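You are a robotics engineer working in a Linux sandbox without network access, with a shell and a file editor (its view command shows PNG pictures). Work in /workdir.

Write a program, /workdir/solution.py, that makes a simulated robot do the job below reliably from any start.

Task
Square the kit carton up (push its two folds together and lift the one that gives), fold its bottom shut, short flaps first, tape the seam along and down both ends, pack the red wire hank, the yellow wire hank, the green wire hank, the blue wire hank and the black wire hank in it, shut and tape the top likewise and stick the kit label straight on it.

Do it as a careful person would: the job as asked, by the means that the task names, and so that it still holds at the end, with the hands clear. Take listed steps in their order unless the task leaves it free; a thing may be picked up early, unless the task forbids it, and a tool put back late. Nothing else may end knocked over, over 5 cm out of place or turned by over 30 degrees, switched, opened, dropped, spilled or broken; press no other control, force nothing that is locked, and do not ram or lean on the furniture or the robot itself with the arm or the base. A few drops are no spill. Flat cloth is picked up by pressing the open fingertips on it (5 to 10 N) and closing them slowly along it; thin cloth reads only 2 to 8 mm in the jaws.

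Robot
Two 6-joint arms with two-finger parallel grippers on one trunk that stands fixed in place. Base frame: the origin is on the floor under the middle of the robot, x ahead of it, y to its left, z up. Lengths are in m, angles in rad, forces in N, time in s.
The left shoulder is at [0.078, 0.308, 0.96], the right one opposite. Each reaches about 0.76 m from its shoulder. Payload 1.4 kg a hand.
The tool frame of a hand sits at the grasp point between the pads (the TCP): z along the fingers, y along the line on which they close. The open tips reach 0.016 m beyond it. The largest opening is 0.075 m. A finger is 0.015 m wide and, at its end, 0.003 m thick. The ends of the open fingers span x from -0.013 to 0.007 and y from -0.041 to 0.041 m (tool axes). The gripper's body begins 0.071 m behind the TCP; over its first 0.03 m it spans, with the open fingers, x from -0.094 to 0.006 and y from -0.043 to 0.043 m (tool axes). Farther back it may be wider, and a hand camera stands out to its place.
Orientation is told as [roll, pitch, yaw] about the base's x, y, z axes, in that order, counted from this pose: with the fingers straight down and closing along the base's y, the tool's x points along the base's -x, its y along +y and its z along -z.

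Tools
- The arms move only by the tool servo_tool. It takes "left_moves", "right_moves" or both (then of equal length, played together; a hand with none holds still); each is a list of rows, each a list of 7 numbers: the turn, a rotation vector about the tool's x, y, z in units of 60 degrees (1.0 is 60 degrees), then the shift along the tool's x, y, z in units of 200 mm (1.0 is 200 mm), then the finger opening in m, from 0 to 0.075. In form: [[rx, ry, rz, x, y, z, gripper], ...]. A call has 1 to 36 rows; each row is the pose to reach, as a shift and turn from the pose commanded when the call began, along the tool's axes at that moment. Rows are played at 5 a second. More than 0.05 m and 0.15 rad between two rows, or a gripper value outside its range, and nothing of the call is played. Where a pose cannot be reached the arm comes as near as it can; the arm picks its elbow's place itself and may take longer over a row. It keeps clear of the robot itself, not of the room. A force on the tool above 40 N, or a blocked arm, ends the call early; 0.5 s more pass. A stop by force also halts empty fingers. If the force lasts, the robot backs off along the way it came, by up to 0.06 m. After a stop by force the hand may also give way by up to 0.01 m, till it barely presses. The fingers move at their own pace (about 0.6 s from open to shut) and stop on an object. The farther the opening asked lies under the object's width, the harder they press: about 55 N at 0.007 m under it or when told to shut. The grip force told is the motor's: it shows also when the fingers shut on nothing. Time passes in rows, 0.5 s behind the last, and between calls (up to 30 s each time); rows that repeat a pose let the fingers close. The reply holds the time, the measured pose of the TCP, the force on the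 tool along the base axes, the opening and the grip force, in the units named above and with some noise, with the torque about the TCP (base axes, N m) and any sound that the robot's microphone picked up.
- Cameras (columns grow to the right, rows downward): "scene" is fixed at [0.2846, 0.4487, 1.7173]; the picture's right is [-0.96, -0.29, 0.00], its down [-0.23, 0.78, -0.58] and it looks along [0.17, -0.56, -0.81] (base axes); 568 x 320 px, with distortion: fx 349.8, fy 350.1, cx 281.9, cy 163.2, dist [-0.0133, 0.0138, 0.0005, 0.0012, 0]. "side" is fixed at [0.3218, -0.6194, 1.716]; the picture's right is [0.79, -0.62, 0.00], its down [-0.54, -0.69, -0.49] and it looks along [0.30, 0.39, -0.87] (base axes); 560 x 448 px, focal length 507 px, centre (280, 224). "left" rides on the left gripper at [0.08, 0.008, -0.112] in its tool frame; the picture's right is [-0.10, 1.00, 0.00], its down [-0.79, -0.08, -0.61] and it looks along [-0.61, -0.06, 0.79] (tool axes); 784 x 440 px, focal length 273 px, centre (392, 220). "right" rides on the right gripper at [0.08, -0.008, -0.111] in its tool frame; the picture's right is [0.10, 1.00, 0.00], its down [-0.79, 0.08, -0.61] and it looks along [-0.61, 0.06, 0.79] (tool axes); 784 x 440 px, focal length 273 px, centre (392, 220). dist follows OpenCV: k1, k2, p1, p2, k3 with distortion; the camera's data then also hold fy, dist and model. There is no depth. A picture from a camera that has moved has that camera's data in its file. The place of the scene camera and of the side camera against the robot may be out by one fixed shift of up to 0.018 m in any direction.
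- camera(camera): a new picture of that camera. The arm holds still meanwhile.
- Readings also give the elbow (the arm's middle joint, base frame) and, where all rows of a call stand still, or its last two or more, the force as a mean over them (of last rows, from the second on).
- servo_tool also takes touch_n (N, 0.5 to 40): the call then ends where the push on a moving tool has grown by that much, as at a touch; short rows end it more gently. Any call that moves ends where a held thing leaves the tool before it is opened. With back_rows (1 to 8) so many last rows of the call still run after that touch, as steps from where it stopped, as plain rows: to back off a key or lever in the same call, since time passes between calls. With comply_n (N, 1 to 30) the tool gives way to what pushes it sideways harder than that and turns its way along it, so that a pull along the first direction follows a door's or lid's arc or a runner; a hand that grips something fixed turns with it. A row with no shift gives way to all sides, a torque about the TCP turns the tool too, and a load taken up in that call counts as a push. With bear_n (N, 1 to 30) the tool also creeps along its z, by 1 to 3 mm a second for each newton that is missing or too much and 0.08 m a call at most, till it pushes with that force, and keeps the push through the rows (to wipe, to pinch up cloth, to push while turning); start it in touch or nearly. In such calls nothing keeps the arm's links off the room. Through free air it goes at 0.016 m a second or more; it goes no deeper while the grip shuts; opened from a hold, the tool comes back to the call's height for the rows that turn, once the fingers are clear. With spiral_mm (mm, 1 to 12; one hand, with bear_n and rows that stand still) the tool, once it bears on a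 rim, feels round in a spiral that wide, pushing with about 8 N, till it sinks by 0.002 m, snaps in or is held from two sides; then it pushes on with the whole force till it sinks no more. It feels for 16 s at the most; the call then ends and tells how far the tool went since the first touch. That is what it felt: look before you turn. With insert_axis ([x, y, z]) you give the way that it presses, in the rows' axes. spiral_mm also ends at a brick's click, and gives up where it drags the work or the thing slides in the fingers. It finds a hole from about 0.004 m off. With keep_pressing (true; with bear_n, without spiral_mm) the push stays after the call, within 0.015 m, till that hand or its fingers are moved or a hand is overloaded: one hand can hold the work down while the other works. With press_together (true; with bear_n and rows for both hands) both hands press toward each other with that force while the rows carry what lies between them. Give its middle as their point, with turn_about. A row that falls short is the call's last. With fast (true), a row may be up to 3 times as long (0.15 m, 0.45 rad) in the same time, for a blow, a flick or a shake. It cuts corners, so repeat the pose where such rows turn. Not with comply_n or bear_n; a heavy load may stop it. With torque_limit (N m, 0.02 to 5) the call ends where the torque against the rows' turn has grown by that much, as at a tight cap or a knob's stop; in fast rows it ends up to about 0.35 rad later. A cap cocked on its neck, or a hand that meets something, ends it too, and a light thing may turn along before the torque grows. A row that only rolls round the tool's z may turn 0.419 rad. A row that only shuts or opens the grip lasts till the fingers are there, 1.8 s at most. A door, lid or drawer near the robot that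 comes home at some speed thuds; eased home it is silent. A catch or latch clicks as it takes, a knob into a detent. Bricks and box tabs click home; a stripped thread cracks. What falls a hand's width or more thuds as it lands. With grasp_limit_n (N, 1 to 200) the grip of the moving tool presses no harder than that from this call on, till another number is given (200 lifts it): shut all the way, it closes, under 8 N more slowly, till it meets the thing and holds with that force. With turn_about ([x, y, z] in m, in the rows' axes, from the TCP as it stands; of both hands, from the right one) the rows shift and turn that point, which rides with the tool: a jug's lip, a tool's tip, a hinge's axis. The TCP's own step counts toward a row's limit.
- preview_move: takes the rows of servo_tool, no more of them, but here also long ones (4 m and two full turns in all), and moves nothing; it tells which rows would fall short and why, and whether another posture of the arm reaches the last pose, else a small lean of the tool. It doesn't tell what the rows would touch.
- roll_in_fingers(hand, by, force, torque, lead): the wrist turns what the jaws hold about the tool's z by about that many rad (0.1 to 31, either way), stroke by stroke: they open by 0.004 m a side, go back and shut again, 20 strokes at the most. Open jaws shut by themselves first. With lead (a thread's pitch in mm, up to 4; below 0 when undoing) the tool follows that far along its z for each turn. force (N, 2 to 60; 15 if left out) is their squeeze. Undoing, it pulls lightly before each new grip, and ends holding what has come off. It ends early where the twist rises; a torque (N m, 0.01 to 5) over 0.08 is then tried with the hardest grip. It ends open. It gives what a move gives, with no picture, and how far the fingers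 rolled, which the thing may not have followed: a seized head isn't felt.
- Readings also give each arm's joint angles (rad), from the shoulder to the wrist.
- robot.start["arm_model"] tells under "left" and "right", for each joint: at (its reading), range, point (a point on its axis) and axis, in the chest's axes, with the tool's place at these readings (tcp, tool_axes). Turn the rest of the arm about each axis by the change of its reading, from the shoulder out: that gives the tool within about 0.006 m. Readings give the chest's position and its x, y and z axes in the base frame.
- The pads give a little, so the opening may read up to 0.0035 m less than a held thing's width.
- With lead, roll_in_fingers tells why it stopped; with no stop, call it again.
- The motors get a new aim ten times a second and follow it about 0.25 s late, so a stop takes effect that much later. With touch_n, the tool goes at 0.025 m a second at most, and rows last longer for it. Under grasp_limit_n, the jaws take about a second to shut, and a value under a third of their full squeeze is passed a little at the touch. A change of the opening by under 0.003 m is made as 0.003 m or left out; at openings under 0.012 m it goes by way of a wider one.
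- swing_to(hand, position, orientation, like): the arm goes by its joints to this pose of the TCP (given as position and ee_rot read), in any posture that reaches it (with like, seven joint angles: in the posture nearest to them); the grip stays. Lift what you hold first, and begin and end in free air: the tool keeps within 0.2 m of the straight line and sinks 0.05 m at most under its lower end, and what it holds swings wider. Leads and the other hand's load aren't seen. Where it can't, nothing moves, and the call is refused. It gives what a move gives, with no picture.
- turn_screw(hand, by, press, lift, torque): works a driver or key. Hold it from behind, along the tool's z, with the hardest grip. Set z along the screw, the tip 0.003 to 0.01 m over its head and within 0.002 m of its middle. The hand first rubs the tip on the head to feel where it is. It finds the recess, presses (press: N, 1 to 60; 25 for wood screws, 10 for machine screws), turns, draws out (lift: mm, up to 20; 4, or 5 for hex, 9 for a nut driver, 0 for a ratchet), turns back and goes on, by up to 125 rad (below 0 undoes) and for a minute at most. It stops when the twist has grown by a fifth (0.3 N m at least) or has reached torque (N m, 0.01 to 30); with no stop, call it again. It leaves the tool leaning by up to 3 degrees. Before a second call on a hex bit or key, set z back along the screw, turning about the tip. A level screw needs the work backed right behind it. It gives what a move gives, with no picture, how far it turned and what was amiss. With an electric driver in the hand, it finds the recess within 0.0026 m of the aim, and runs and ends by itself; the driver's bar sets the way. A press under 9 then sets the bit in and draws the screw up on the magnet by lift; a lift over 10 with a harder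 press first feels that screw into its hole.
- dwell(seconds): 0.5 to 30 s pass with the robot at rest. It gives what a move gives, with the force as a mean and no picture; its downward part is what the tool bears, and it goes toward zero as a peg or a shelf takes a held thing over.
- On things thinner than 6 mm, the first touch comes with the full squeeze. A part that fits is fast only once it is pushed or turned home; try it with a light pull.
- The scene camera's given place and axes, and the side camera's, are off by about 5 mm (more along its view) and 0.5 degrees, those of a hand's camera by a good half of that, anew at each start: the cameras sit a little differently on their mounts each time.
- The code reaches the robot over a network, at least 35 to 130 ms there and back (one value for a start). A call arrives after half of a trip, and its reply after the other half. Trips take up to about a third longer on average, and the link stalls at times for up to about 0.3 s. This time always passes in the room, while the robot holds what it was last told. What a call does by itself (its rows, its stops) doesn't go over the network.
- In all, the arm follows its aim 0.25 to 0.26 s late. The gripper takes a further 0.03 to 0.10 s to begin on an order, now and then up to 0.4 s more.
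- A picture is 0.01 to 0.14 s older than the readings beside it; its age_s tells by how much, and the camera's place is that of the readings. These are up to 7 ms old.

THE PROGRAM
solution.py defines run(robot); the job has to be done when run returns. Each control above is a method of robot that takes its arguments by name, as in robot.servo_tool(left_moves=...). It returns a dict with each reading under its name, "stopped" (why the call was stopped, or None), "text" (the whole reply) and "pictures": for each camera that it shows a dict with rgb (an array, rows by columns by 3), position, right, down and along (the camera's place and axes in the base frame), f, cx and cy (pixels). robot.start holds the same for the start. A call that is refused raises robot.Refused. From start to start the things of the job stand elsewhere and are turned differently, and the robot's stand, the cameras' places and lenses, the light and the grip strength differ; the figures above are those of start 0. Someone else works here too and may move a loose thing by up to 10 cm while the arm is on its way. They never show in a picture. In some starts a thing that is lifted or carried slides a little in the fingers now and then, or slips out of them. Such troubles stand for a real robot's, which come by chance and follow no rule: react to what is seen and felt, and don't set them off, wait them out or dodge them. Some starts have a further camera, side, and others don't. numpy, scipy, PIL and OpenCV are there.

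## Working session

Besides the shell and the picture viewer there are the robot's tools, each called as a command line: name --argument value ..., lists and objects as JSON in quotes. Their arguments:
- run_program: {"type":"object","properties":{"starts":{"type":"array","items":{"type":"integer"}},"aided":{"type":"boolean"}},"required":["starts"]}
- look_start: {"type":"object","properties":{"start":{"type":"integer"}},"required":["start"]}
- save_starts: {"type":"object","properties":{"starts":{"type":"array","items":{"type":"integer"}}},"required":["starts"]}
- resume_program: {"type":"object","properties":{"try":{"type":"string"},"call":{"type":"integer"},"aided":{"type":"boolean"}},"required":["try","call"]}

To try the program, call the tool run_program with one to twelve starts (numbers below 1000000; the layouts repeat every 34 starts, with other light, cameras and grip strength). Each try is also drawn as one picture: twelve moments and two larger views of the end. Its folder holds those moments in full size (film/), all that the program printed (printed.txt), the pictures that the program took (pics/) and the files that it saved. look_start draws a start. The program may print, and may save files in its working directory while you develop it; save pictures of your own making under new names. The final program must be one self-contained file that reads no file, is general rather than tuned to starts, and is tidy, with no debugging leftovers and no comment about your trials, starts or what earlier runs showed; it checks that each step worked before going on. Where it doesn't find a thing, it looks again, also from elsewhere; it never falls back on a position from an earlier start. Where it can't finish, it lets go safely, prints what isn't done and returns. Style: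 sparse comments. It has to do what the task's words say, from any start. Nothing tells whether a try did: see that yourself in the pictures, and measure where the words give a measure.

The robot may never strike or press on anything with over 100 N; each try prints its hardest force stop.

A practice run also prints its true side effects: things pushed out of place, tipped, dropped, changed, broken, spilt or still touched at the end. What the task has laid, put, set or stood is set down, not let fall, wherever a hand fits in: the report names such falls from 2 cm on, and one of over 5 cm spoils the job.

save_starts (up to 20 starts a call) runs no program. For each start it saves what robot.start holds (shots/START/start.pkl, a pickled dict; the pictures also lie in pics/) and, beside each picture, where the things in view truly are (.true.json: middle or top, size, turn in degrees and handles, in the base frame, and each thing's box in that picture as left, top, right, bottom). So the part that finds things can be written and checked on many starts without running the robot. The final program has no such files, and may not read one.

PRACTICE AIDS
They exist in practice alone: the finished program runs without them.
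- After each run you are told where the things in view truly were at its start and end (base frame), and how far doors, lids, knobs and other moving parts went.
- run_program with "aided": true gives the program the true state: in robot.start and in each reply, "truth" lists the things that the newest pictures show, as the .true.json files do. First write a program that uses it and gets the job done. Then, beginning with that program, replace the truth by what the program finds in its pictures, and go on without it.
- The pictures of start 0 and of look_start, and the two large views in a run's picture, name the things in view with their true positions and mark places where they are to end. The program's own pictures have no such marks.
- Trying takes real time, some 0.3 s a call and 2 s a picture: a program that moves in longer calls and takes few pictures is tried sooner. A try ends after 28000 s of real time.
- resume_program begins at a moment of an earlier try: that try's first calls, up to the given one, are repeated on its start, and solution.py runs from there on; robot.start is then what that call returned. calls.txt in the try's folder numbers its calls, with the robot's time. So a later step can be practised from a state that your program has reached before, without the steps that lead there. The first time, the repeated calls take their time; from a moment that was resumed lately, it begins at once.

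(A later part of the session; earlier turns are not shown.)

```bash
cd /workdir; cat src/job.py
```

```text
from see import *

TIP = vec(-0.003, 0, 0.016)
SAFE = 0.96
ROLLER, GRIP = vec(0.105, -0.062, 0.028), vec(-0.095, -0.026, 0.026)
GUN_HAND = tool_axes(leaning(X, 40), y=Y)
SURVEY = {'left': [(-0.5, 0.5, 1.1, 1.3, 0.1, -0.7), (0, 0.4, 1.6, 1.3, 0.7, 0.3), (-0.8, -0.2, 2.1, 0.5, -0.3, 0.8),
                   (-0.3, 0.6, 1.2, 1.2, 0.4, 1.5), (-0.8, 0.1, 1.8, 1.2, -0.4, 1.7)],
          'right': [(0.3, 0.6, 1.2, 1.3, -0.1, 0.2), (0.4, 0.1, 1.9, 1.1, 0.2, 1), (-0.4, -0.1, 2, 1.4, -0.8, 1.9),
                    (0.2, 0.5, 1.6, 1.2, -0.9, -0.1), (0.5, 0, 1.9, 0.4, 0.4, -1.1)]}


def tip(p, R, g=None, push=None, finger=0):
    """Waypoint with the fingertips' middle at p, or the tip of the finger on that side of the tool's y."""
    return p - R @ (TIP + finger * (g or 0) / 2 * Y), R, g, push


def tip_of(hand, finger=0):
    return hand.pos + hand.rot @ (TIP + finger * hand.opening / 2 * Y)


def hand_points(g):
    """Points on the fingers, the gripper's body and the camera, in tool axes."""
    fingers = [(x, side * (g / 2 + 0.003 + 0.028 * k), 0.016 - 0.08 * k) for k in np.linspace(0, 1, 7) for side in (-1, 1)
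               for x in np.linspace(0.006, -0.012 - 0.07 * k, 3)]
    body = [(x, y, z) for x in (-0.094, -0.044, 0.006) for y in (-0.043, 0, 0.043) for z in (-0.071, -0.1, -0.19)]
    camera = [(x, y, z) for x, z in ((0.035, -0.115), (0.065, -0.113), (0.097, -0.099), (0.112, -0.118)) for y in (-0.025, 0.025)]
    return np.array(fingers + body + camera)


def facing(toward, lean):
    """The hand leaning that way, its fingers closing across it."""
    return tool_axes(leaning(toward, lean), x=-toward)


def flat_at(middle, angle):
    return Carton('lying', middle, angle, walls=2, give=(0.5, 0.1, 0.1))


class Job:
    def __init__(self, rig):
        self.rig, self.eyes = rig, Eyes(rig)
        self.left, self.right = self.hands = rig.hands

    def home(self, hand):
        return vec(0.3, 0.3 * hand.sign, 1.0), DOWN, None

    def survey(self):
        rig, eyes = self.rig, self.eyes
        shots = [(name, picture, 0) for name, picture in rig.robot.start['pictures'].items()]
        for k in range(5):
            rig.travel({h: [(*h.arm.tcp(vec(*SURVEY[h.side][k])), 0)] for h in self.hands}, hold=2)
            shots += [eyes.shoot(side) for side in SIDES]
        rig.travel({h: [self.home(h)] for h in self.hands})
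        shots += [eyes.shoot(name) for name in eyes.fixed]
        print('survey', eyes.survey(shots))

    def land(self, goals):
        """Lower the fingertips till they bear on what lies at about these points."""
        self.rig.move({h: [tip(p + 0.02 * Z, R, g)] for h, (p, R, g) in goals.items()})
        depth = {h: 0.002 for h in goals}
        while depth:
            self.rig.move({h: [tip(goals[h][0] - d * Z, *goals[h][1:])] for h, d in depth.items()}, step=0.004)
            depth = {h: d + 0.005 for h, d in depth.items() if h.pos[2] - h.p[2] < 0.006 and d < 0.014}

    def squeeze_open(self, g):
        """Push the folds together and lift the raised one. The rear finger on the table sets the height of the other."""
        rig, L, R = self.rig, self.left, self.right
        for _ in range(3):
            c, u, v = self.eyes.carton.origin, *self.eyes.carton.axes.T[:2]
            stop = tool_axes(leaning(u, 23) + 0.2 * v, y=-u) @ turn(Z, -0.1)
            ram = tool_axes(leaning(-u, 25) + 0.2 * v, y=-u) @ turn(Z, 0.1)
            a, b = c - 0.186 * u, c + (0.186 + g / 2) * u + 0.003 * Z
            rig.travel({L: [tip(a + 0.1 * Z, stop, 0)], R: [tip(b + 0.1 * Z, ram, g)]})
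            self.eyes.see_carton(flat_at(c, heading(u)), ['left', 'right', 'scene'])
            if norm(self.eyes.carton.origin - c) + 0.17 * norm(self.eyes.carton.axes[:, 0] - u) < 0.007:
                break
        self.land({L: (a, stop, 0), R: (b, ram, g)})
        low, l0, r0 = L.pos[2], L.pos, R.pos

        def span():
            return (tip_of(R, 1) - tip_of(L)) @ u
        for _ in range(8):
            before = span()
            l0 = l0 + u * ((L.pos - l0) @ u + np.clip(before - 0.335, 0.006, 0.02))
            rig.move({L: [(l0, stop, 0, 4 * u - 3 * Z)], R: [(r0, ram, g, -4 * Z)]}, step=0.008)
            if before - span() < 0.003 and span() < 0.348:
                break
        l0, r0, corner = at_height(L.pos, low), at_height(R.pos, r0[2]), tip_of(R, 1)

        def anchor(force):
            return l0, stop, 0, force * u - 6 * Z

        def lift(angle, force):
            return r0 + WIDE * (np.cos(rad(angle)) * u + np.sin(rad(angle)) * Z - u), ram, g, -force * u
        rig.move({L: [anchor(8)], R: [(r0, ram, g, -8 * u - 4 * Z)]})
        flat = span()
        for force, angle in ((15, 0), (20, 2), (21, 6), (20, 10), (14, 18), (8, 27)):
            rig.move({L: [anchor(force)], R: [lift(angle, force)]})
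            print('span', flat, span())
            if span() < flat - 0.016 and angle < 3:
                break
        if angle > 20 and span() < flat - 0.011:
            rig.move({L: [anchor(2)] * 7, R: [lift(40, 4)] + [lift(a, 1) for a in (55, 70, 85, 70, 55, 42)]})
            self.break_creases(u, corner - WIDE * u, l0 + stop @ TIP, stop)
            return True
        rig.move({L: [anchor(5), anchor(0)], R: [lift(min(angle, 5), 5), lift(0, 0)]}, step=0.015)
        rig.move({L: [(l0 - 0.008 * u + 0.01 * Z, stop, 0), (l0 - 0.015 * u + 0.1 * Z, stop, 0)],
                  R: [(r0 + 0.012 * u + 0.004 * Z, ram, g), (r0 + 0.025 * u + 0.1 * Z, ram, g)]}, step=0.015)
        return False

    def break_creases(self, u, hinge, fold, stop):
        """Lay the tube over the other way, so that it springs back to square."""
        rig, L, R = self.rig, self.left, self.right
        v = cross(Z, u)

        def cap(angle, back=0.044, up=0.0, lean=30, push=None):
            corner = at_height(hinge, TABLE + 2 * BOARD) + WIDE * (np.cos(rad(angle)) * u + np.sin(rad(angle)) * Z)
            return tip(corner - back * u + up * Z, tool_axes(leaning(-u, lean) + 0.2 * v, y=-u), 0.05, push, 1)
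        stop = turn(v, -rad(14)) @ stop
        rig.move({L: [tip(fold, stop, 0, -5 * Z)], R: [(R.p + 0.03 * u, None, None), cap(40, -0.01, 0.04), cap(40, 0.006, 0.035)]})
        rig.settle(R)
        rig.move({R: [cap(28, 0.02)]}, step=0.02)
        rig.move({R: [cap(32, 0.055), cap(42, 0.058), cap(55, 0.056), cap(70, 0.052), cap(85, 0.046, push=-2 * u),
                      cap(97, push=-2 * u - 5 * Z), cap(99, push=-13 * Z)]}, step=0.02)
        rig.move({L: [tip(fold - back * u + up * Z, stop) for back, up in ((0.02, 0.015), (0.1, 0.16), (0.2, 0.2))]})
        rig.move({R: [cap(a, lean=lean, push=-f * Z) for a, lean, f in ((110, 25, 9), (120, 15, 6), (130, 3, 3), (138, 3, 3))]}, step=0.02)
        rig.call('dwell', seconds=8)
        rig.move({R: [cap(a, lean=3, push=-3 * Z) for a in (130, 115, 100, 93)] + [cap(90, up=0.05, lean=3)]}, step=0.02)
        self.eyes.carton = Carton('lying', hinge - LONG / 2 * u, heading(u), give=(15, 3, 3))

    def stand_up(self):
        """Take the lying tube by its upper near flap and set it down on its other end."""
        rig, R = self.rig, self.right
        rig.move({R: [(R.p + 0.05 * Z, None, None)]})
        self.eyes.see_carton(self.eyes.carton, ['left', 'right', 'scene'])
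        tube = self.eyes.carton
        u, v = tube.axes.T[:2]
        level = tool_axes(v, x=u)

        def pitch(angle):
            return turn(u, -rad(angle)) @ level
        grip = tube.origin + (0.02 + WIDE / 2 * np.cos(tube.state[3])) * u - 0.1 * v + 0.147 * Z
        back = -0.05 * pitch(30)[:, 2]
        rig.move({R: [(grip + back + 0.08 * Z, pitch(60), 0.05), (grip + back, pitch(30), 0.05)]})
        rig.settle(R)
        rig.go(R, grip)
        rig.go(R, g=0, hold=4)
        top = self.spot + vec(0.07, -0.02, 0.22)
        hang = turn(Z, -heading(v)) @ pitch(90)
        rig.move({R: [(grip + 0.06 * Z, pitch(45), 0), (top + 0.05 * Z, hang, 0), (top + 0.01 * Z, hang, 0)]})
        rig.go(R, top, step=0.005)
        rig.go(R, g=0.04, hold=3)
        rig.go(R, top + 0.06 * Z)
        self.eyes.carton = Carton('inverted', self.spot, -np.pi / 2)

    def hinge_height(self):
        return TABLE + HIGH + (FLAP - 0.003 if self.eyes.carton.rest == 'inverted' else 0)

    def finger_on_flap(self, hand, c, across, half, angle, force=0.0, out=0.0, up=0.0):
        inward = -hand.sign * across
        along = Z * np.cos(rad(angle)) + inward * np.sin(rad(angle))
        normal = inward * np.cos(rad(angle)) - Z * np.sin(rad(angle))
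        ahead = cross(across, Z)
        R = tool_axes(leaning(inward, np.interp(angle, (93, 120, 150), (32, 15, 5))) + 0.28 * ahead, x=-ahead)
        return tip(c - (half + out) * inward + 0.052 * along - 0.005 * normal + up * Z, R, 0, force * normal)

    def fold_pair(self, long, most):
        """Fold two opposite flaps in, one with each hand."""
        rig, box = self.rig, self.eyes.carton

        def on(hand, *args, **more):
            c = at_height(box.origin, self.hinge_height() + BOARD * long)
            return self.finger_on_flap(hand, c, cross(Z, box.along()) if long else box.along(Y), (WIDE if long else LONG) / 2, *args, **more)
        rig.travel({h: [(at_height(h.p, max(h.p[2], self.hinge_height() + 0.12)), None, None), on(h, 0, out=0.04, up=0.08)] for h in self.hands})
        self.eyes.see_carton(box, ['left', 'right', 'scene'])
        rig.move({h: [on(h, 0, out=0.03, up=0.07), on(h, 0, out=0.02)] for h in self.hands})
        rig.settle(*self.hands)
        rig.move({h: [on(h, 0), on(h, 15, 3)] + [on(h, a, 4) for a in np.linspace(30, most, 8)] for h in self.hands}, step=0.012)
        return on

    def fold_short(self):
        on = self.fold_pair(False, 150)
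        self.rig.call('dwell', seconds=2)
        self.rig.move({h: [on(h, 125), on(h, 100), on(h, 70, up=0.04)] for h in self.hands}, step=0.012)
        self.eyes.carton.state[[4, 6]] = rad(87)

    def turn_box(self):
        """Take the box by its far long flap and turn it so that its seam points ahead."""
        rig, L, R, box = self.rig, self.left, self.right, self.eyes.carton
        rig.move({L: [(L.p + 0.04 * Z, None, None), (vec(0.36, 0.15, 1.02), None, None)], R: [(R.p + 0.06 * Z, None, None)]})
        self.eyes.see_carton(box, ['right', 'scene'])
        along = box.along(Y)
        grip = at_height(box.origin, self.hinge_height() + 0.056) + (WIDE / 2 + 0.002) * cross(along, Z)
        hold = facing(along, 20)
        end = at_height(self.spot, grip[2]) - (WIDE / 2 + 0.002) * Y
        rig.move({R: [(grip + 0.06 * Z, hold, 0.05), (grip, None, None)]})
        rig.go(R, g=0, hold=4)
        rig.move({R: [(grip + 0.008 * Z, None, None), (end + 0.008 * Z, facing(X, 20), None), (end, None, None)]})
        rig.go(R, g=0.04, hold=3)
        rig.go(R, end + 0.05 * Z)
        box.state[:3] = *self.spot[:2], 0

    def lid(self):
        """Middle of the shut flaps' top, the seam's direction and the one to its left."""
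        box = self.eyes.carton
        return at_height(box.origin, self.hinge_height() + 0.005), box.along(), cross(Z, box.along())

    def bar(self, along, across, up=0.0, force=0.0, lean=55):
        """The shut left fingers, laid from the left onto the top of the box."""
        c, s, w = self.lid()
        return tip(c + along * s + across * w + (up + 0.003) * Z, tool_axes(leaning(-w, lean) + 0.3 * s, x=-s), 0, -force * Z)

    def fold_long(self):
        rig, L, R = self.rig, self.left, self.right
        self.fold_pair(True, 92)
        w = self.lid()[2]
        rig.move({L: [self.bar(-0.005, 0.025, 0.008, 2, 40), self.bar(-0.05, 0.02, 0.008, 2), self.bar(-0.055, -0.015, 0.007, 2),
                      self.bar(-0.055, -0.015, 0, 10)]}, step=0.015)
        rig.move({R: [(R.p + 0.04 * Z - 0.03 * w, None, None), (R.p + 0.1 * Z - 0.12 * w, None, OPEN)]})
        self.eyes.carton.state[4:] = np.pi / 2

    def take_gun(self):
        rig, R, gun = self.rig, self.right, self.eyes.gun
        p, rot = self.rest = gun.origin + gun.axes @ GRIP, gun.axes @ GUN_HAND
        rig.travel({R: [(p + 0.14 * Z, rot, OPEN)]})
        rig.go(R, p + 0.06 * Z)
        rig.settle(R)
        rig.go(R, p, step=0.015)
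        rig.go(R, g=0, hold=3)
        R.weight = 4.5, GUN_HAND.T @ (vec(-0.005, -0.01, 0.026) - GRIP)
        rig.go(R, p + 0.2 * Z)

    def put_gun_back(self):
        rig, R = self.rig, self.right
        p, rot = self.rest
        rig.travel({R: [(p + 0.24 * Z, rot, None), (p + 0.12 * Z, rot, None)]})
        rig.go(R, p + 0.02 * Z)
        rig.settle(R)
        rig.go(R, p - 0.002 * Z, step=0.005)
        R.weight = None
        rig.go(R, p, hold=2)
        rig.go(R, g=0.06, hold=3)
        rig.go(R, p + 0.12 * Z)

    def tape(self):
        """Stick the end on the far wall, roll up it, along the seam and down the near wall, and tip the blade in."""
        rig, L, R = self.rig, self.left, self.right
        c, s, w = self.lid()

        def at(along, up, tilt, down=0, ahead=0):
            e1, e2 = leaning(s, tilt), leaning(s, tilt + 90)
            G, force = np.column_stack([e1, e2, cross(e1, e2)]), ahead * s - down * Z
            lever = G @ (ROLLER - GRIP)
            return c + along * s + (0.012 + up) * Z - lever, G @ GUN_HAND, None, np.r_[force, cross(lever, force)]
        rig.travel({R: [at(0.128, 0.02, 25)]})
        rig.move({R: [at(0.128, -0.06, 12)]}, step=0.02)
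        rig.settle(R)
        rig.move({R: [at(0.112, -0.06, 12), at(0.112, -0.06, 12, 0, -6)]}, step=0.006, hold=3)
        rig.move({R: [at(0.112, -0.025, 12, 0, -6), at(0.112, -0.018, 12), at(0.115, 0.012, 20), at(0.09, 0.012, 25)]}, step=0.008)
        rig.move({R: [at(0.085, 0, 25, 7), at(0.03, 0, 30, 8)]}, step=0.008)
        rig.move({L: [self.bar(-0.055, -0.015, 0.007, 2), self.bar(-0.07, 0.052, 0.007, 2), self.bar(-0.07, 0.052, 0, 14)]}, step=0.015)
        rig.move({R: [at(-0.085, 0, 48, 8), at(-0.1, 0, 50, 3), at(-0.122, -0.004, 50), at(-0.122, -0.028, 50)]}, step=0.008)
        rig.move({R: [at(-0.112, -0.028, 50, 0, 1), at(-0.112, -0.03, 50, -1, 5), at(-0.112, -0.085, 50, 0, 5)]}, step=0.008)
        rig.move({R: [at(-0.112, -0.085, 38, 0, 4)]}, swing=0.04, hold=2)
        rig.move({R: [at(-0.135, -0.08, 38), at(-0.135, 0.03, 30)]}, step=0.02)
        rig.move({L: [self.bar(-0.07, 0.052, 0.02), self.bar(-0.07, 0.18, 0.12, lean=35)]})

    def tip_over(self):
        """Hang the box between two fingertips, so that it swings onto its far end wall, and set it down."""
        rig = self.rig
        c, ahead, across = self.lid()

        def through(*steps, **options):
            def pose(h, middle, gap=0.0, squeeze=0.0):
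                inward = -h.sign * across
                R = tool_axes(leaning(inward, 44) + 0.35 * ahead, x=-ahead)
                return tip(middle - (WIDE / 2 + 0.004 + gap) * inward, R, 0, squeeze * inward)
            rig.move({h: [pose(h, *step) for step in steps] for h in self.hands}, **options)
        start = at_height(c, TABLE + 0.094) - 0.055 * ahead
        end = at_height(self.spot, TABLE + 0.17) - 0.02 * ahead
        through((start + 0.11 * Z, 0.05), (start, 0.02))
        rig.settle(*self.hands)
        through((start,), (start, 0, 8), step=0.006, hold=2)
        through((start + 0.05 * Z + 0.015 * ahead, 0, 8), (start + 0.09 * Z + 0.025 * ahead, 0, 8),
                (start + 0.128 * Z + 0.025 * ahead, 0, 8), (end + 0.052 * Z, 0, 8), step=0.012, hold=3)
        through((end, 0, 8), step=0.008)
        through((end, 0, 1), (end, 0.025), (end + 0.09 * Z, 0.06), step=0.015)
        self.eyes.carton = Carton('on end', end, heading(across), sealed=True, give=(2, 4, 4))

    def set_upright(self):
        """Take the box that lies on its end wall by the upper flap and stand it on its bottom."""
        rig, L, R = self.rig, self.left, self.right
        self.eyes.see_carton(self.eyes.carton, ['left', 'right', 'scene'])
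        box = self.eyes.carton
        u, v = -box.axes.T[:2]
        level = tool_axes(v * np.cos(rad(10)) - u * np.sin(rad(10)), x=u)

        def pitch(angle):
            return turn(u, -rad(angle)) @ level
        grip = at_height(box.origin, TABLE + 0.205) + 0.01 * u - 0.097 * v
        back = -0.05 * pitch(25)[:, 2]
        rig.travel({L: [self.home(L)], R: [(grip + back + 0.06 * u + 0.04 * Z, pitch(40), 0.05)]})
        rig.go(R, grip + back, pitch(25))
        rig.settle(R)
        rig.go(R, grip)
        rig.go(R, g=0, hold=4)
        out = L.arm.outward(self.spot)
        top = at_height(self.spot, TABLE + 0.147) + 0.102 * out
        hang = turn(Z, heading(out) - heading(v)) @ pitch(90)
        rig.move({R: [(grip + 0.05 * Z + 0.03 * v, pitch(45), 0), (grip + 0.04 * Z + 0.08 * v, pitch(80), 0), (top + 0.08 * Z, hang, 0)]})
        rig.go(R, top, step=0.01)
        rig.go(R, g=0.04, hold=3)
        rig.go(R, top + 0.06 * Z)
        self.eyes.carton = Carton('upright', self.spot, heading(out), sealed=True, give=(2, 6, 6))
```

```bash
cd /workdir; sed -n 1,270p src/see.py
```

```text
from motion import *

LONG, WIDE, HIGH, FLAP, BOARD = 0.2, 0.14, 0.091, 0.071, 0.0036
HANK_Z, LABEL_Z = TABLE + 0.01, TABLE + 0.075
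COLOURS = 'red', 'yellow', 'green', 'blue', 'black'
BACKLASH = 0.002
HAND_SPREAD = np.r_[[0.0025] * 3, [0.005] * 3, rad([0.45, 0.5, 0.5, 3, 3, 3]), [0.003] * 3]
FIXED_SPREAD = np.repeat([0.009, 0.008], 3)
CELL = 0.005
GRID = np.stack(np.meshgrid(np.arange(0.1, 0.9, CELL), np.arange(-0.8, 0.45, CELL), [0], indexing='ij'), -1)[:, :, 0]
CORNERS = np.array([(a, b, c) for a in (-1, 1) for b in (-1, 1) for c in (-1, 1)])


def disc(r):
    return cv2.getStructuringElement(cv2.MORPH_ELLIPSE, (2 * r + 1, 2 * r + 1))


def morph(mask, how, r):
    return cv2.morphologyEx(mask.astype('u1'), how, disc(r)) > 0


def blur(a, sigma):
    return cv2.GaussianBlur(a.astype('f4'), (0, 0), sigma)


def fit(misses, x, scale, rounds=2):
    """Least squares that gives little weight to misses over scale; x counts in spreads from the guess."""
    for _ in range(rounds):
        r, step = misses(x), 0 * x
        J = np.column_stack([misses(x + 0.001 * e) - r for e in np.eye(len(x))]) * 1000
        for _ in range(6):
            weighed = J.T / (1 + ((r + J @ step) / scale) ** 2)
            step = -np.linalg.solve(weighed @ J + np.eye(len(x)), weighed @ r + x)
        x = x + step
    return x, np.abs(misses(x))


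def mount(side):
    """Place and axes of a hand's camera in its tool frame."""
    s = SIDES[side]
    return vec(0.0803, 0.0078 * s, -0.1113), tool_axes(vec(-0.6093, -0.0597 * s, 0.7906), x=vec(-0.0995 * s, 0.995, 0))


class View:
    """One picture: where its camera stood, and its pixels sorted by colour against the bare table's."""

    def __init__(self, name, picture, tint=None, lag=0):
        self.name = name
        self.told = vec(*picture['position']), np.array([picture[k] for k in ('right', 'down', 'along')], float).T
        self.at, self.axes = self.told
        if name in SIDES:
            place, axes = mount(name)
            R = self.axes @ axes.T
            self.q = Arm(name).ik(self.at - R @ place, R)[0] - lag
        self.f = vec(picture['f'], picture.get('fy', picture['f']))
        self.centre = vec(picture['cx'], picture['cy']) - 0.5
        self.dist = vec(*picture.get('dist', np.zeros(5)))
        self.size = vec(*picture['rgb'].shape[1::-1])
        rgb = blur(picture['rgb'], 0.8)
        logs = np.log(rgb + 4)
        pixels = np.dstack([logs[..., 0] - logs[..., 1], logs[..., 2] - logs[..., 1], rgb[..., 1]])
        self.tint = self.table_tint(pixels) if tint is None else tint
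        r, b, v = pixels[..., 0] - self.tint[0], pixels[..., 1] - self.tint[1], pixels[..., 2] / self.tint[2]
        self.bright = v
        self.masks = m = {
            'red': (r > 0.45) & (b > -0.75 * r), 'yellow': (b < -0.55) & (r < -0.36 * b),
            'green': (r < -0.35) & (b < 0.1), 'blue': (b > 0.35) & (r < -0.15),
            'black': (v < 0.36) & (np.hypot(r, b - 0.1) < 0.3),
            'tape': (b < -0.6) & (r > -0.3 * b) & (r < -b),
            'bare': (np.hypot(r, b) < 0.09) & (v > 0.4),
            'white': (np.hypot(r, b - 0.14) < 0.08) & (v > 0.7),
            'slate': (np.hypot(r + 0.14, b - 0.3) < 0.12) & (v > 0.2) & (v < 0.7)}
        m['card'] = (r > 0.1) & (r < 0.42) & (b < -0.1) & (b > -0.65) & (v > 0.1) | m['tape']

    def table_tint(self, pixels):
        uv = self.project(GRID[48:112, 60:230].reshape(-1, 3) + TABLE * Z)
        found = self.sample(pixels, uv[self.inside(uv)])
        found = found[found[:, 2] > 0.7 * np.percentile(found[:, 2], 90)]
        tint = found[np.argmax([(np.abs(found - c)[:, :2].max(1) < 0.03).sum() for c in found[::40]]) * 40]
        for _ in range(3):
            tint = np.median(found[np.abs(found - tint)[:, :2].max(1) < 0.06], 0)
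        return tint

    def place(self, fix):
        """fix: the camera's shift and turn on its mount, then its arm's errors."""
        if self.name in SIDES:
            p, R = Arm(self.name, fix[6:]).tcp(self.q)
            place, axes = mount(self.name)
            self.at, self.axes = p + R @ (place + fix[:3]), R @ exp_rot(fix[3:6]) @ axes
        else:
            self.at, self.axes = self.told[0] + fix[:3], exp_rot(fix[3:6]) @ self.told[1]
        return self

    def depth(self, points):
        return (points - self.at) @ self.axes[:, 2]

    def project(self, points):
        d = (points - self.at) @ self.axes
        xy = d[..., :2] / np.maximum(d[..., 2:], 0.005)
        if self.dist.any():
            k1, k2, p1, p2, k3 = self.dist
            x, y = xy[..., :1], xy[..., 1:]
            r = np.minimum(x * x + y * y, 2)
            xy = xy * (1 + k1 * r + k2 * r * r + k3 * r ** 3 + 2 * p1 * y + 2 * p2 * x) + r * (p2, p1)
        return xy * self.f + self.centre

    def on_level(self, uv, z):
        xy = (uv - self.centre) / self.f
        if self.dist.any():
            xy = cv2.undistortPoints(xy.reshape(1, 1, 2), np.eye(3), self.dist).ravel()
        ray = self.axes @ np.r_[xy, 1]
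        return self.at + ray * (z - self.at[2]) / min(ray[2], -1e-3)

    def inside(self, uv, margin=1):
        return ((uv >= margin) & (uv <= self.size - 1 - margin)).all(-1)

    def sample(self, image, uv):
        i = np.clip(np.round(uv), 0, self.size - 1).astype(int)
        return image[i[..., 1], i[..., 0]]

    def shows(self, mask, points):
        uv = self.project(points)
        return self.sample(self.masks[mask], uv) & self.inside(uv)

    def plain(self):
        """The cells of the table that look bare and even."""
        cells = GRID + TABLE * Z
        shade = self.sample(self.bright, self.project(cells))
        return morph(self.shows('bare', cells), cv2.MORPH_ERODE, 3) & (cv2.erode(shade, disc(3)) > 0.86 * cv2.dilate(shade, disc(3)))

    def hanks(self, colour, z=HANK_Z):
        """Pixel and place of each coil of that colour that lies free and in full view."""
        labels, stats, middles = cv2.connectedComponentsWithStats(morph(self.masks[colour], cv2.MORPH_CLOSE, 1).astype('u1'))[1:]
        patch = np.stack(np.meshgrid(*[np.linspace(-0.05, 0.05, 101)] * 2, [0]), -1)[:, :, 0]
        found = []
        for i in np.flatnonzero(stats[1:, 4] > 30) + 1:
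            p = self.on_level(middles[i], z)
            ray = p - self.at
            if not (0.1 < p[0] < 0.9 and -0.8 < p[1] < 0.6 and -ray[2] > 0.4 * norm(ray)
                    and 0.025 < stats[i, 2:4].max() * self.depth(p) / self.f[0] < 0.16):
                continue
            uv = self.project(p + patch)
            body = morph(self.sample(labels, uv) == i, cv2.MORPH_OPEN, 1)
            body = morph(morph(body, cv2.MORPH_CLOSE, 4), cv2.MORPH_OPEN, 3).astype('u1')
            if body.sum() < 400:
                continue
            body = cv2.fillConvexPoly(body, cv2.convexHull(cv2.findNonZero(body)), 1) > 0
            ring = uv[morph(body, cv2.MORPH_DILATE, 9) & ~morph(body, cv2.MORPH_DILATE, 4)]
            if (1100 < body.sum() < 5000 and ((self.sample(self.bright, ring) > 0.28) & self.inside(ring)).mean() > 0.93
                    and self.sample(self.masks['bare'], ring).mean() > 0.5):
                p = p + patch[body].mean(0)
                found.append((self.project(p), p))
        return found


def brick(middle, half, axes=np.eye(3)):
    return middle + (CORNERS * half) @ axes


def block(centre, top, along=X, half=(0, 0), radius=0.0):
    """What stands on the table, roughly: a box with rounded corners."""
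    return vec(*centre[:2]), top, along[:2], vec(*half), radius


def clearance(points, blocks):
    """Each point's distance from the nearest block (below 0: within)."""
    def distance(d):
        return np.linalg.norm(np.maximum(d, 0), axis=-1) + np.minimum(d.max(-1), 0)
    least = np.ones(points.shape[:-1])
    for centre, top, along, half, radius in blocks:
        side = distance(np.abs((points[..., :2] - centre) @ np.array([along, (-along[1], along[0])]).T) - half) - radius
        least = np.minimum(least, distance(np.stack([side, points[..., 2] - top], -1)))
    return least


class Model:
    """Convex parts of one colour. state: x, y, heading, then what else of its shape is fitted."""
    colour, behind, spread = 'card', None, ()

    def __init__(self, *state):
        self.state = vec(*state)

    def parts(self, state):
        return [part @ turn(Z, -state[2]) + at_height(state, TABLE) for part in self.shape(state[3:])]

    @property
    def origin(self):
        return at_height(self.state, TABLE)

    @property
    def axes(self):
        return turn(Z, self.state[2])

    def along(self, toward=X):
        """Its long axis, the way round that points toward that direction."""
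        return self.axes[:, 0] * (1 if self.axes[:, 0] @ toward >= 0 else -1)

    def masks(self, view):
        own = view.masks[self.colour]
        return own, ~own & (view.bright > 0.3)

    def outline(self, view, reach):
        """Points on the outline (as pairs of corners and a share), their normals, and that edge in the picture."""
        parts = self.parts(self.state)
        corners = np.vstack(parts)
        uv, first, hulls, marks = view.project(corners), 0, [], []
        for part in parts:
            a = first + cv2.convexHull(uv[first:first + len(part)].astype('f4'), returnPoints=False).ravel()
            b = np.roll(a, -1)
            first += len(part)
            if view.depth(part).min() > 0.02:
                length = np.hypot(*(uv[b] - uv[a]).T) + 1e-9
                normals = (uv[b] - uv[a])[:, ::-1] * (1, -1) / length[:, None]
                hulls.append((normals, (normals * uv[a]).sum(1)))
                for i, j, n, count in zip(a, b, normals, np.minimum(np.round(length / 7), 14).astype(int)):
                    marks += [(i, j, (k + 0.5) / count, *n) for k in range(count)]
        marks = np.array(marks).reshape(-1, 5)
        uv, normals = view.project(between(corners, marks)), marks[:, 3:]
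        seen = view.inside(uv, 3)
        for sides, offsets in hulls:
            seen &= ((uv + 0.3 * normals) @ sides.T > offsets).any(1)
        marks, uv = marks[seen], uv[seen]
        steps = np.arange(-reach - 2, reach + 3.6, 0.5)
        line = uv[:, None] + steps[:, None] * marks[:, None, 3:]
        own, behind = (view.sample(mask, line) & view.inside(line) for mask in self.masks(view))
        edge = own[:, :-11] & own[:, 2:-9] & own[:, 4:-7] & ~own[:, 5:-6] & behind[:, 9:-2] & behind[:, 11:]
        nearest = np.where(edge, np.abs(steps[4:-7]), 1e3).argmin(1)
        found = line[np.arange(len(line)), nearest + 4] + 0.25 * marks[:, 3:]
        return marks[edge.any(1)], found[edge.any(1)]

    def cover(self, views):
        """A function of the state: its own colour less the background within the outline, in shares of all seen."""
        maps = []
        for view in views:
            own, behind = self.masks(view)
            maps.append(cv2.resize(own.astype('f4') - behind, None, fx=0.5, fy=0.5, interpolation=cv2.INTER_AREA))
        sizes = None

        def score(state):
            nonlocal sizes
            parts, sums = self.parts(state), []
            for view, values in zip(views, maps):
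                canvas = np.zeros(values.shape, 'u1')
                for part in parts:
                    uv = np.clip(view.project(part) * 4 - 2, -3e4, 3e4).astype('i4')
                    cv2.fillConvexPoly(canvas, cv2.convexHull(uv), 1, cv2.LINE_8, 3)
                sums.append(cv2.mean(values, canvas)[0] * cv2.countNonZero(canvas))
            if sizes is None:
                sizes = vec(*[(v.f[0] / max(norm(self.origin - v.at), 0.3)) ** 2 / 4 for v in views])
            return float((sums / sizes).mean())
        return score

    def search(self, views, turns=(0,), step=0.03):
        """Slide and turn the model till it covers most of its colour."""
        score, results = self.cover(views), []
        moves = np.eye(3, len(self.state)) * vec(1, 1, 9)[:, None]

        def climb(state, sizes):
            best = score(state)
            for size in sizes:
                for _ in range(6):
                    value, k = max((score(state + size * m), k) for k, m in enumerate([*moves, *-moves]))
                    if value <= best:
                        break
                    best, state = value, state + size * [*moves, *-moves][k]
            return best, state
        for angle in turns:
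            results.append(climb(self.state + angle * moves[2] / 9, (step, step / 2)))
        self.score, self.state = climb(max(results, key=lambda r: r[0])[1], (step / 4, step / 8))
        return self
```

```bash
cd /workdir; sed -n 270,530p src/see.py
```

```text
        return self

    def refine(self, views, reaches=(8, 4, 2)):
        """Fit the outline to the pictures' edges."""
        guess, spread = self.state, np.r_[0.03, 0.03, 0.2, self.spread]
        for reach in reaches:
            edges = [(view, *self.outline(view, reach)) for view in views]

            def misses(x):
                corners = np.vstack(self.parts(guess + x * spread))
                return np.concatenate([edge_misses(corners, *e) for e in edges]) / 2
            x, errors = fit(misses, (self.state - guess) / spread, 0.15 * reach + 0.2)
            self.state = guess + x * spread
        self.support = int((errors < 0.75).sum())
        return self

    def misfit(self, views):
        """The shares of background within the outline and of its own colour just outside."""
        within, around = np.ones(2), np.ones(2)
        for view in views:
            canvas = np.zeros(view.bright.shape, 'u1')
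            for part in self.parts(self.state):
                cv2.fillConvexPoly(canvas, cv2.convexHull(np.clip(view.project(part).round(), -3e4, 3e4).astype('i4')), 1)
            own, behind = self.masks(view)
            inner = morph(canvas, cv2.MORPH_ERODE, 2)
            ring = morph(canvas, cv2.MORPH_DILATE, 6) & ~morph(canvas, cv2.MORPH_DILATE, 2)
            within += behind[inner].sum(), own[inner].sum()
            around += own[ring].sum(), behind[ring].sum()
        return within[0] / within.sum(), around[0] / around.sum()


def between(corners, marks):
    a, b = corners[marks[:, 0].astype(int)], corners[marks[:, 1].astype(int)]
    return a + (b - a) * marks[:, 2:3]


def edge_misses(corners, view, marks, found):
    return ((view.project(between(corners, marks)) - found) * marks[:, 3:]).sum(1)


class Carton(Model):
    """Beyond its pose, the state holds the angle at the folds and those of the short and long flaps that point up."""
    RESTS = {'lying': np.eye(3), 'inverted': turn(X, -np.pi / 2), 'upright': turn(X, np.pi / 2), 'on end': turn(Y, np.pi / 2)}

    def __init__(self, rest, middle, angle, walls=90, short=0, long=0, sealed=False, give=(8, 8, 8)):
        super().__init__(*middle[:2], angle, *rad([walls, short, long, short, long]))
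        self.rest, self.sealed, self.spread = rest, sealed, rad([*give, *give[1:]])

    def shape(self, angles):
        walls = X * np.cos(angles[0]) + Z * np.sin(angles[0])
        inward = cross(Y, walls)
        lift = BOARD / 2 * np.cos(angles[0]) ** 2 * Z
        panels = [(-WIDE / 2 * walls - lift, X, Z), (-LONG / 2 * X + lift, walls, inward),
                  (WIDE / 2 * walls + lift, X, -Z), (LONG / 2 * X - lift, walls, -inward)]
        parts = []
        for k, (middle, along, inward) in enumerate(panels):
            width, hinge = (WIDE, HIGH / 2 - BOARD) if k % 2 else (LONG, HIGH / 2)
            parts.append(brick(middle, (width / 2, hinge, BOARD / 2), np.array([along, Y, inward])))
            for end in (-1, 1):
                angle = angles[(2, 1, 4, 3)[k]] if (end < 0) == (self.rest == 'inverted') else np.pi / 2 * self.sealed
                out = end * Y * np.cos(angle) + inward * np.sin(angle)
                parts.append(brick(middle + end * hinge * Y + FLAP / 2 * out, (width / 2 - 0.002, FLAP / 2, BOARD / 2),
                                   np.array([along, out, cross(along, out)])))
        parts = np.array(parts) @ self.RESTS[self.rest].T
        return parts - parts[..., 2].min() * Z

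    def blocks(self):
        corners = self.shape(self.state[3:]).reshape(-1, 3)
        return [block(self.origin, TABLE + corners[:, 2].max(), self.along(), np.abs(corners[:, :2]).max(0))]


class Gun(Model):
    """The tape gun on its side: the red core of its roll, at the origin, and its red handle."""
    colour = 'red'

    def shape(self, _):
        core = np.array([0.037 * az(a) + 0.054 * Z for a in np.arange(20) * np.pi / 10])
        return core, brick(vec(-0.125, -0.025, 0.03), (0.063, 0.01, 0.015))

    def blocks(self):
        return [block(self.origin + self.axes @ middle, TABLE + 0.058, self.along(), half, radius) for middle, half, radius in
                ((0 * X, (0, 0), 0.056), (vec(-0.035, -0.025, 0), (0.155, 0.012), 0), (vec(0.09, -0.045, 0), (0.02, 0.02), 0.012))]


class Label(Model):
    colour, height = 'white', LABEL_Z

    def shape(self, _):
        return [brick((self.height - TABLE) * Z, (0.045, 0.028, 0.0002))]

    def masks(self, view):
        own = morph(view.masks['white'], cv2.MORPH_CLOSE, 2)
        return own, ~own & (view.bright > 0.15)

    def blocks(self):
        return [block(self.origin + 0.038 * self.axes[:, 0], LABEL_Z, self.along(), (0.06, 0.06)),
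                block(self.origin, LABEL_Z, self.along(), (0.045, 0.028))]


def votes(views, mask, z):
    """For each cell of the level z: how many views show that colour there."""
    return sum(view.shows(mask, GRID + z * Z).astype('f4') for view in views)


def peak(values):
    return GRID[np.unravel_index(np.argmax(values), values.shape)]


def near(p, radius):
    return np.linalg.norm((GRID - p)[..., :2], axis=-1) < radius


def agreed(points, radius):
    """Indices of the largest group of points that lie together."""
    gaps = np.array([[norm(a - b) for a in points] for b in points])
    return np.flatnonzero(gaps[np.argmax(np.exp(-(gaps / radius) ** 2).sum(1))] < 1.5 * radius)


class Eyes:
    def __init__(self, rig):
        self.rig = rig
        self.fixed = [name for name in rig.robot.start['pictures'] if name not in SIDES]
        self.fix = {name: np.zeros(15 if name in SIDES else 6) for name in [*SIDES, *self.fixed]}
        self.tint, self.hanks = {}, {}
        self.carton = self.gun = self.label = None

    def shoot(self, name):
        lag = BACKLASH * np.sign(getattr(self.rig, name).slack) if name in SIDES else 0
        return name, self.rig.call('camera', camera=name)['pictures'][name], lag

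    def view(self, name, picture, lag):
        return View(name, picture, self.tint.get(name), lag).place(self.fix[name])

    def look(self, *names):
        return [self.view(*self.shoot(name)) for name in names]

    def sight_hanks(self, views, radius):
        sightings = []
        for colour in COLOURS:
            found = [(view, colour, uv, p) for view in views for uv, p in view.hanks(colour)]
            if found:
                found = [found[i] for i in agreed([f[3] for f in found], radius)]
                weights = [(view.f[0] / norm(p - view.at)) ** 2 for view, _, _, p in found]
                self.hanks[colour] = np.average([f[3] for f in found], 0, weights)
                sightings += [f[:3] for f in found]
        return sightings

    def adjust(self, views, sightings, models, reach):
        """Fit the cameras' mounts, the joints' offsets and the things' places to all views at once."""
        blocks = [(HAND_SPREAD if name in SIDES else FIXED_SPREAD, 0 * fix, fix) for name, fix in self.fix.items()]
        blocks += [(vec(0.1, 0.1, 0.002), at_height(p, HANK_Z), p) for p in self.hanks.values()]
        blocks += [(np.r_[0.1, 0.1, 1, m.spread], m.state.copy(), m.state) for m in models]
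        fringe = np.full(len(self.fix), 0.5)
        blocks += [(0 * fringe + 0.4, fringe.copy(), fringe)]
        spread, prior, now = (np.concatenate(column) for column in zip(*blocks))
        edges = [[(view, *m.outline(view, reach)) for view in views] for m in models]
        placed = {}

        def misses(x):
            for (_, _, values), new in zip(blocks, np.split(prior + x * spread, np.cumsum([len(b[0]) for b in blocks]))):
                values[:] = new
            for view in views:
                if not np.array_equal(placed.get(view), self.fix[view.name]):
                    placed[view] = self.fix[view.name].copy()
                    view.place(placed[view])
            pixels = [view.project(self.hanks[colour]) - uv for view, colour, uv in sightings]
            for m, seen in zip(models, edges):
                corners, inset = np.vstack(m.parts(m.state)), dict(zip(self.fix, fringe))
                pixels += [0.4 * (edge_misses(corners, *e) - inset[e[0].name]) for e in seen]
            return np.concatenate(pixels) / 0.6
        return float(np.percentile(fit(misses, (now - prior) / spread, 0.5 * reach + 0.5)[1], 85))

    def find_flat(self, views):
        start = peak(blur(votes(views, 'card', TABLE + 0.008) - votes(views, 'tape', TABLE + 0.008), 14))
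        return Carton('lying', start, 0, walls=2, give=(0.5, 0.1, 0.1)).search(views, rad([0, 45, 90, 135]))

    def face_flat(self, views, flat):
        """Of the upper layer's two panels the short one lies at the low fold; a slot parts their flaps."""
        def slot(offset):
            spots = np.array([[(offset + a, side * b, 0.009) for side in (-1, 1) for b in np.linspace(0.052, 0.104, 9)]
                              for a in np.linspace(-0.012, 0.012, 25)]) @ flat.axes.T + flat.origin
            depths = []
            for view in views:
                uv = view.project(spots)
                values = view.sample(view.bright, uv)
                clear = view.sample(view.masks['card'], uv)[[0, -1]].all(0) & view.inside(uv).all(0)
                if clear.sum() > 4:
                    profile = values[:, clear].mean(1)
                    depths.append(1 - profile.min() / np.median(profile))
            return np.mean(depths) if depths else 0
        if slot(0.03) > slot(-0.03):
            flat.state[2] += np.pi
        flat.state[2] = wrap(flat.state[2])

    def find_gun(self, views):
        start = peak(blur(votes(views, 'tape', TABLE + 0.045), 9))
        return Gun(*start[:2], 0).search(views, rad(np.arange(0, 360, 45)), 0.02).refine(views)

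    def find_label(self, views):
        slate, white = votes(views, 'slate', LABEL_Z), votes(views, 'white', LABEL_Z)
        feeder = peak(blur(slate, 8))
        start = peak((blur(white, 4) - blur(white, 12)) * near(feeder, 0.11))
        label = Label(*start[:2], heading(feeder - start)).search(views, rad([0, -40, 40]), 0.012).refine(views)
        if label.axes[:, 0] @ (feeder - label.origin) < 0:
            label.state[2] += np.pi
        return label

    def blocks(self, *but):
        hanks = [block(p, TABLE + 0.026, radius=0.026) for colour, p in self.hanks.items() if colour not in but]
        return hanks + [b for m in (self.carton, self.gun, self.label) if m not in but for b in m.blocks()]

    def map_table(self, views):
        """Its front and left edges, and how far it is free behind the carton."""
        free = sum(view.plain().astype(int) for view in views) >= 4
        xs, ys = GRID[:, 0, 0], GRID[0, :, 1]
        self.front = np.percentile(xs[free[:, (ys > -0.4) & (ys < 0.2)].argmax(0)], 25) - 0.018
        self.side = np.percentile(ys[::-1][free[(xs > self.front + 0.03) & (xs < 0.6), ::-1].argmax(1)], 75) + 0.018
        room = clearance(GRID + TABLE * Z, self.blocks())
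        taken = morph(~free & (room > 0.05), cv2.MORPH_OPEN, 2) & (GRID[..., 0] > self.front + 0.25)
        taken[-1] = True
        self.back = np.percentile(xs[taken[:, (ys > -0.3) & (ys < -0.05)].argmax(0)], 10) + 0.015

    def see_carton(self, guess, cameras, turns=(0,)):
        """Fit the carton as it is expected; True if the pictures bear that out."""
        views = self.look(*cameras)
        self.carton = guess.search(views, turns).refine(views)
        self.misfit = guess.misfit(views)
        print('carton', guess.rest, guess.state[:2].round(3), np.degrees(guess.state[2:]).round(), guess.support, np.round(self.misfit, 2))
        return guess.support > 25 and max(self.misfit) < 0.2

    def see_hank(self, colour, cameras):
        for name in cameras:
            found = [p for uv, p in self.look(name)[0].hanks(colour) if p[0] > self.front and p[1] < self.side]
            if found:
                self.hanks[colour] = min(found, key=lambda p: norm(p - self.hanks.get(colour, p)))
                return True
        return False

    def survey(self, shots):
        """Calibrate cameras and arms on the things that lie about, and map the table."""
        self.tint = {}
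        tints = [(shot[0], self.view(*shot).tint) for shot in shots]
        self.tint = {name: np.median([t for n, t in tints if n == name], 0) for name in self.fix}
        views = [self.view(*shot) for shot in shots]
        self.adjust(views, self.sight_hanks(views, 0.05), [], 16)
        sightings = self.sight_hanks(views, 0.02)
        self.carton = self.find_flat(views)
        self.adjust(views, sightings, [self.carton], 12)
        self.face_flat(views, self.carton)
        self.adjust(views, sightings, [self.carton], 5)
        self.gun, self.label = self.find_gun(views), self.find_label(views)
        error = self.adjust(views, sightings, [self.carton, self.gun, self.label], 3)
        for hand in self.rig.hands:
            hand.calibrate(self.fix[hand.side][6:].copy())
        self.map_table(views)
        return error
```

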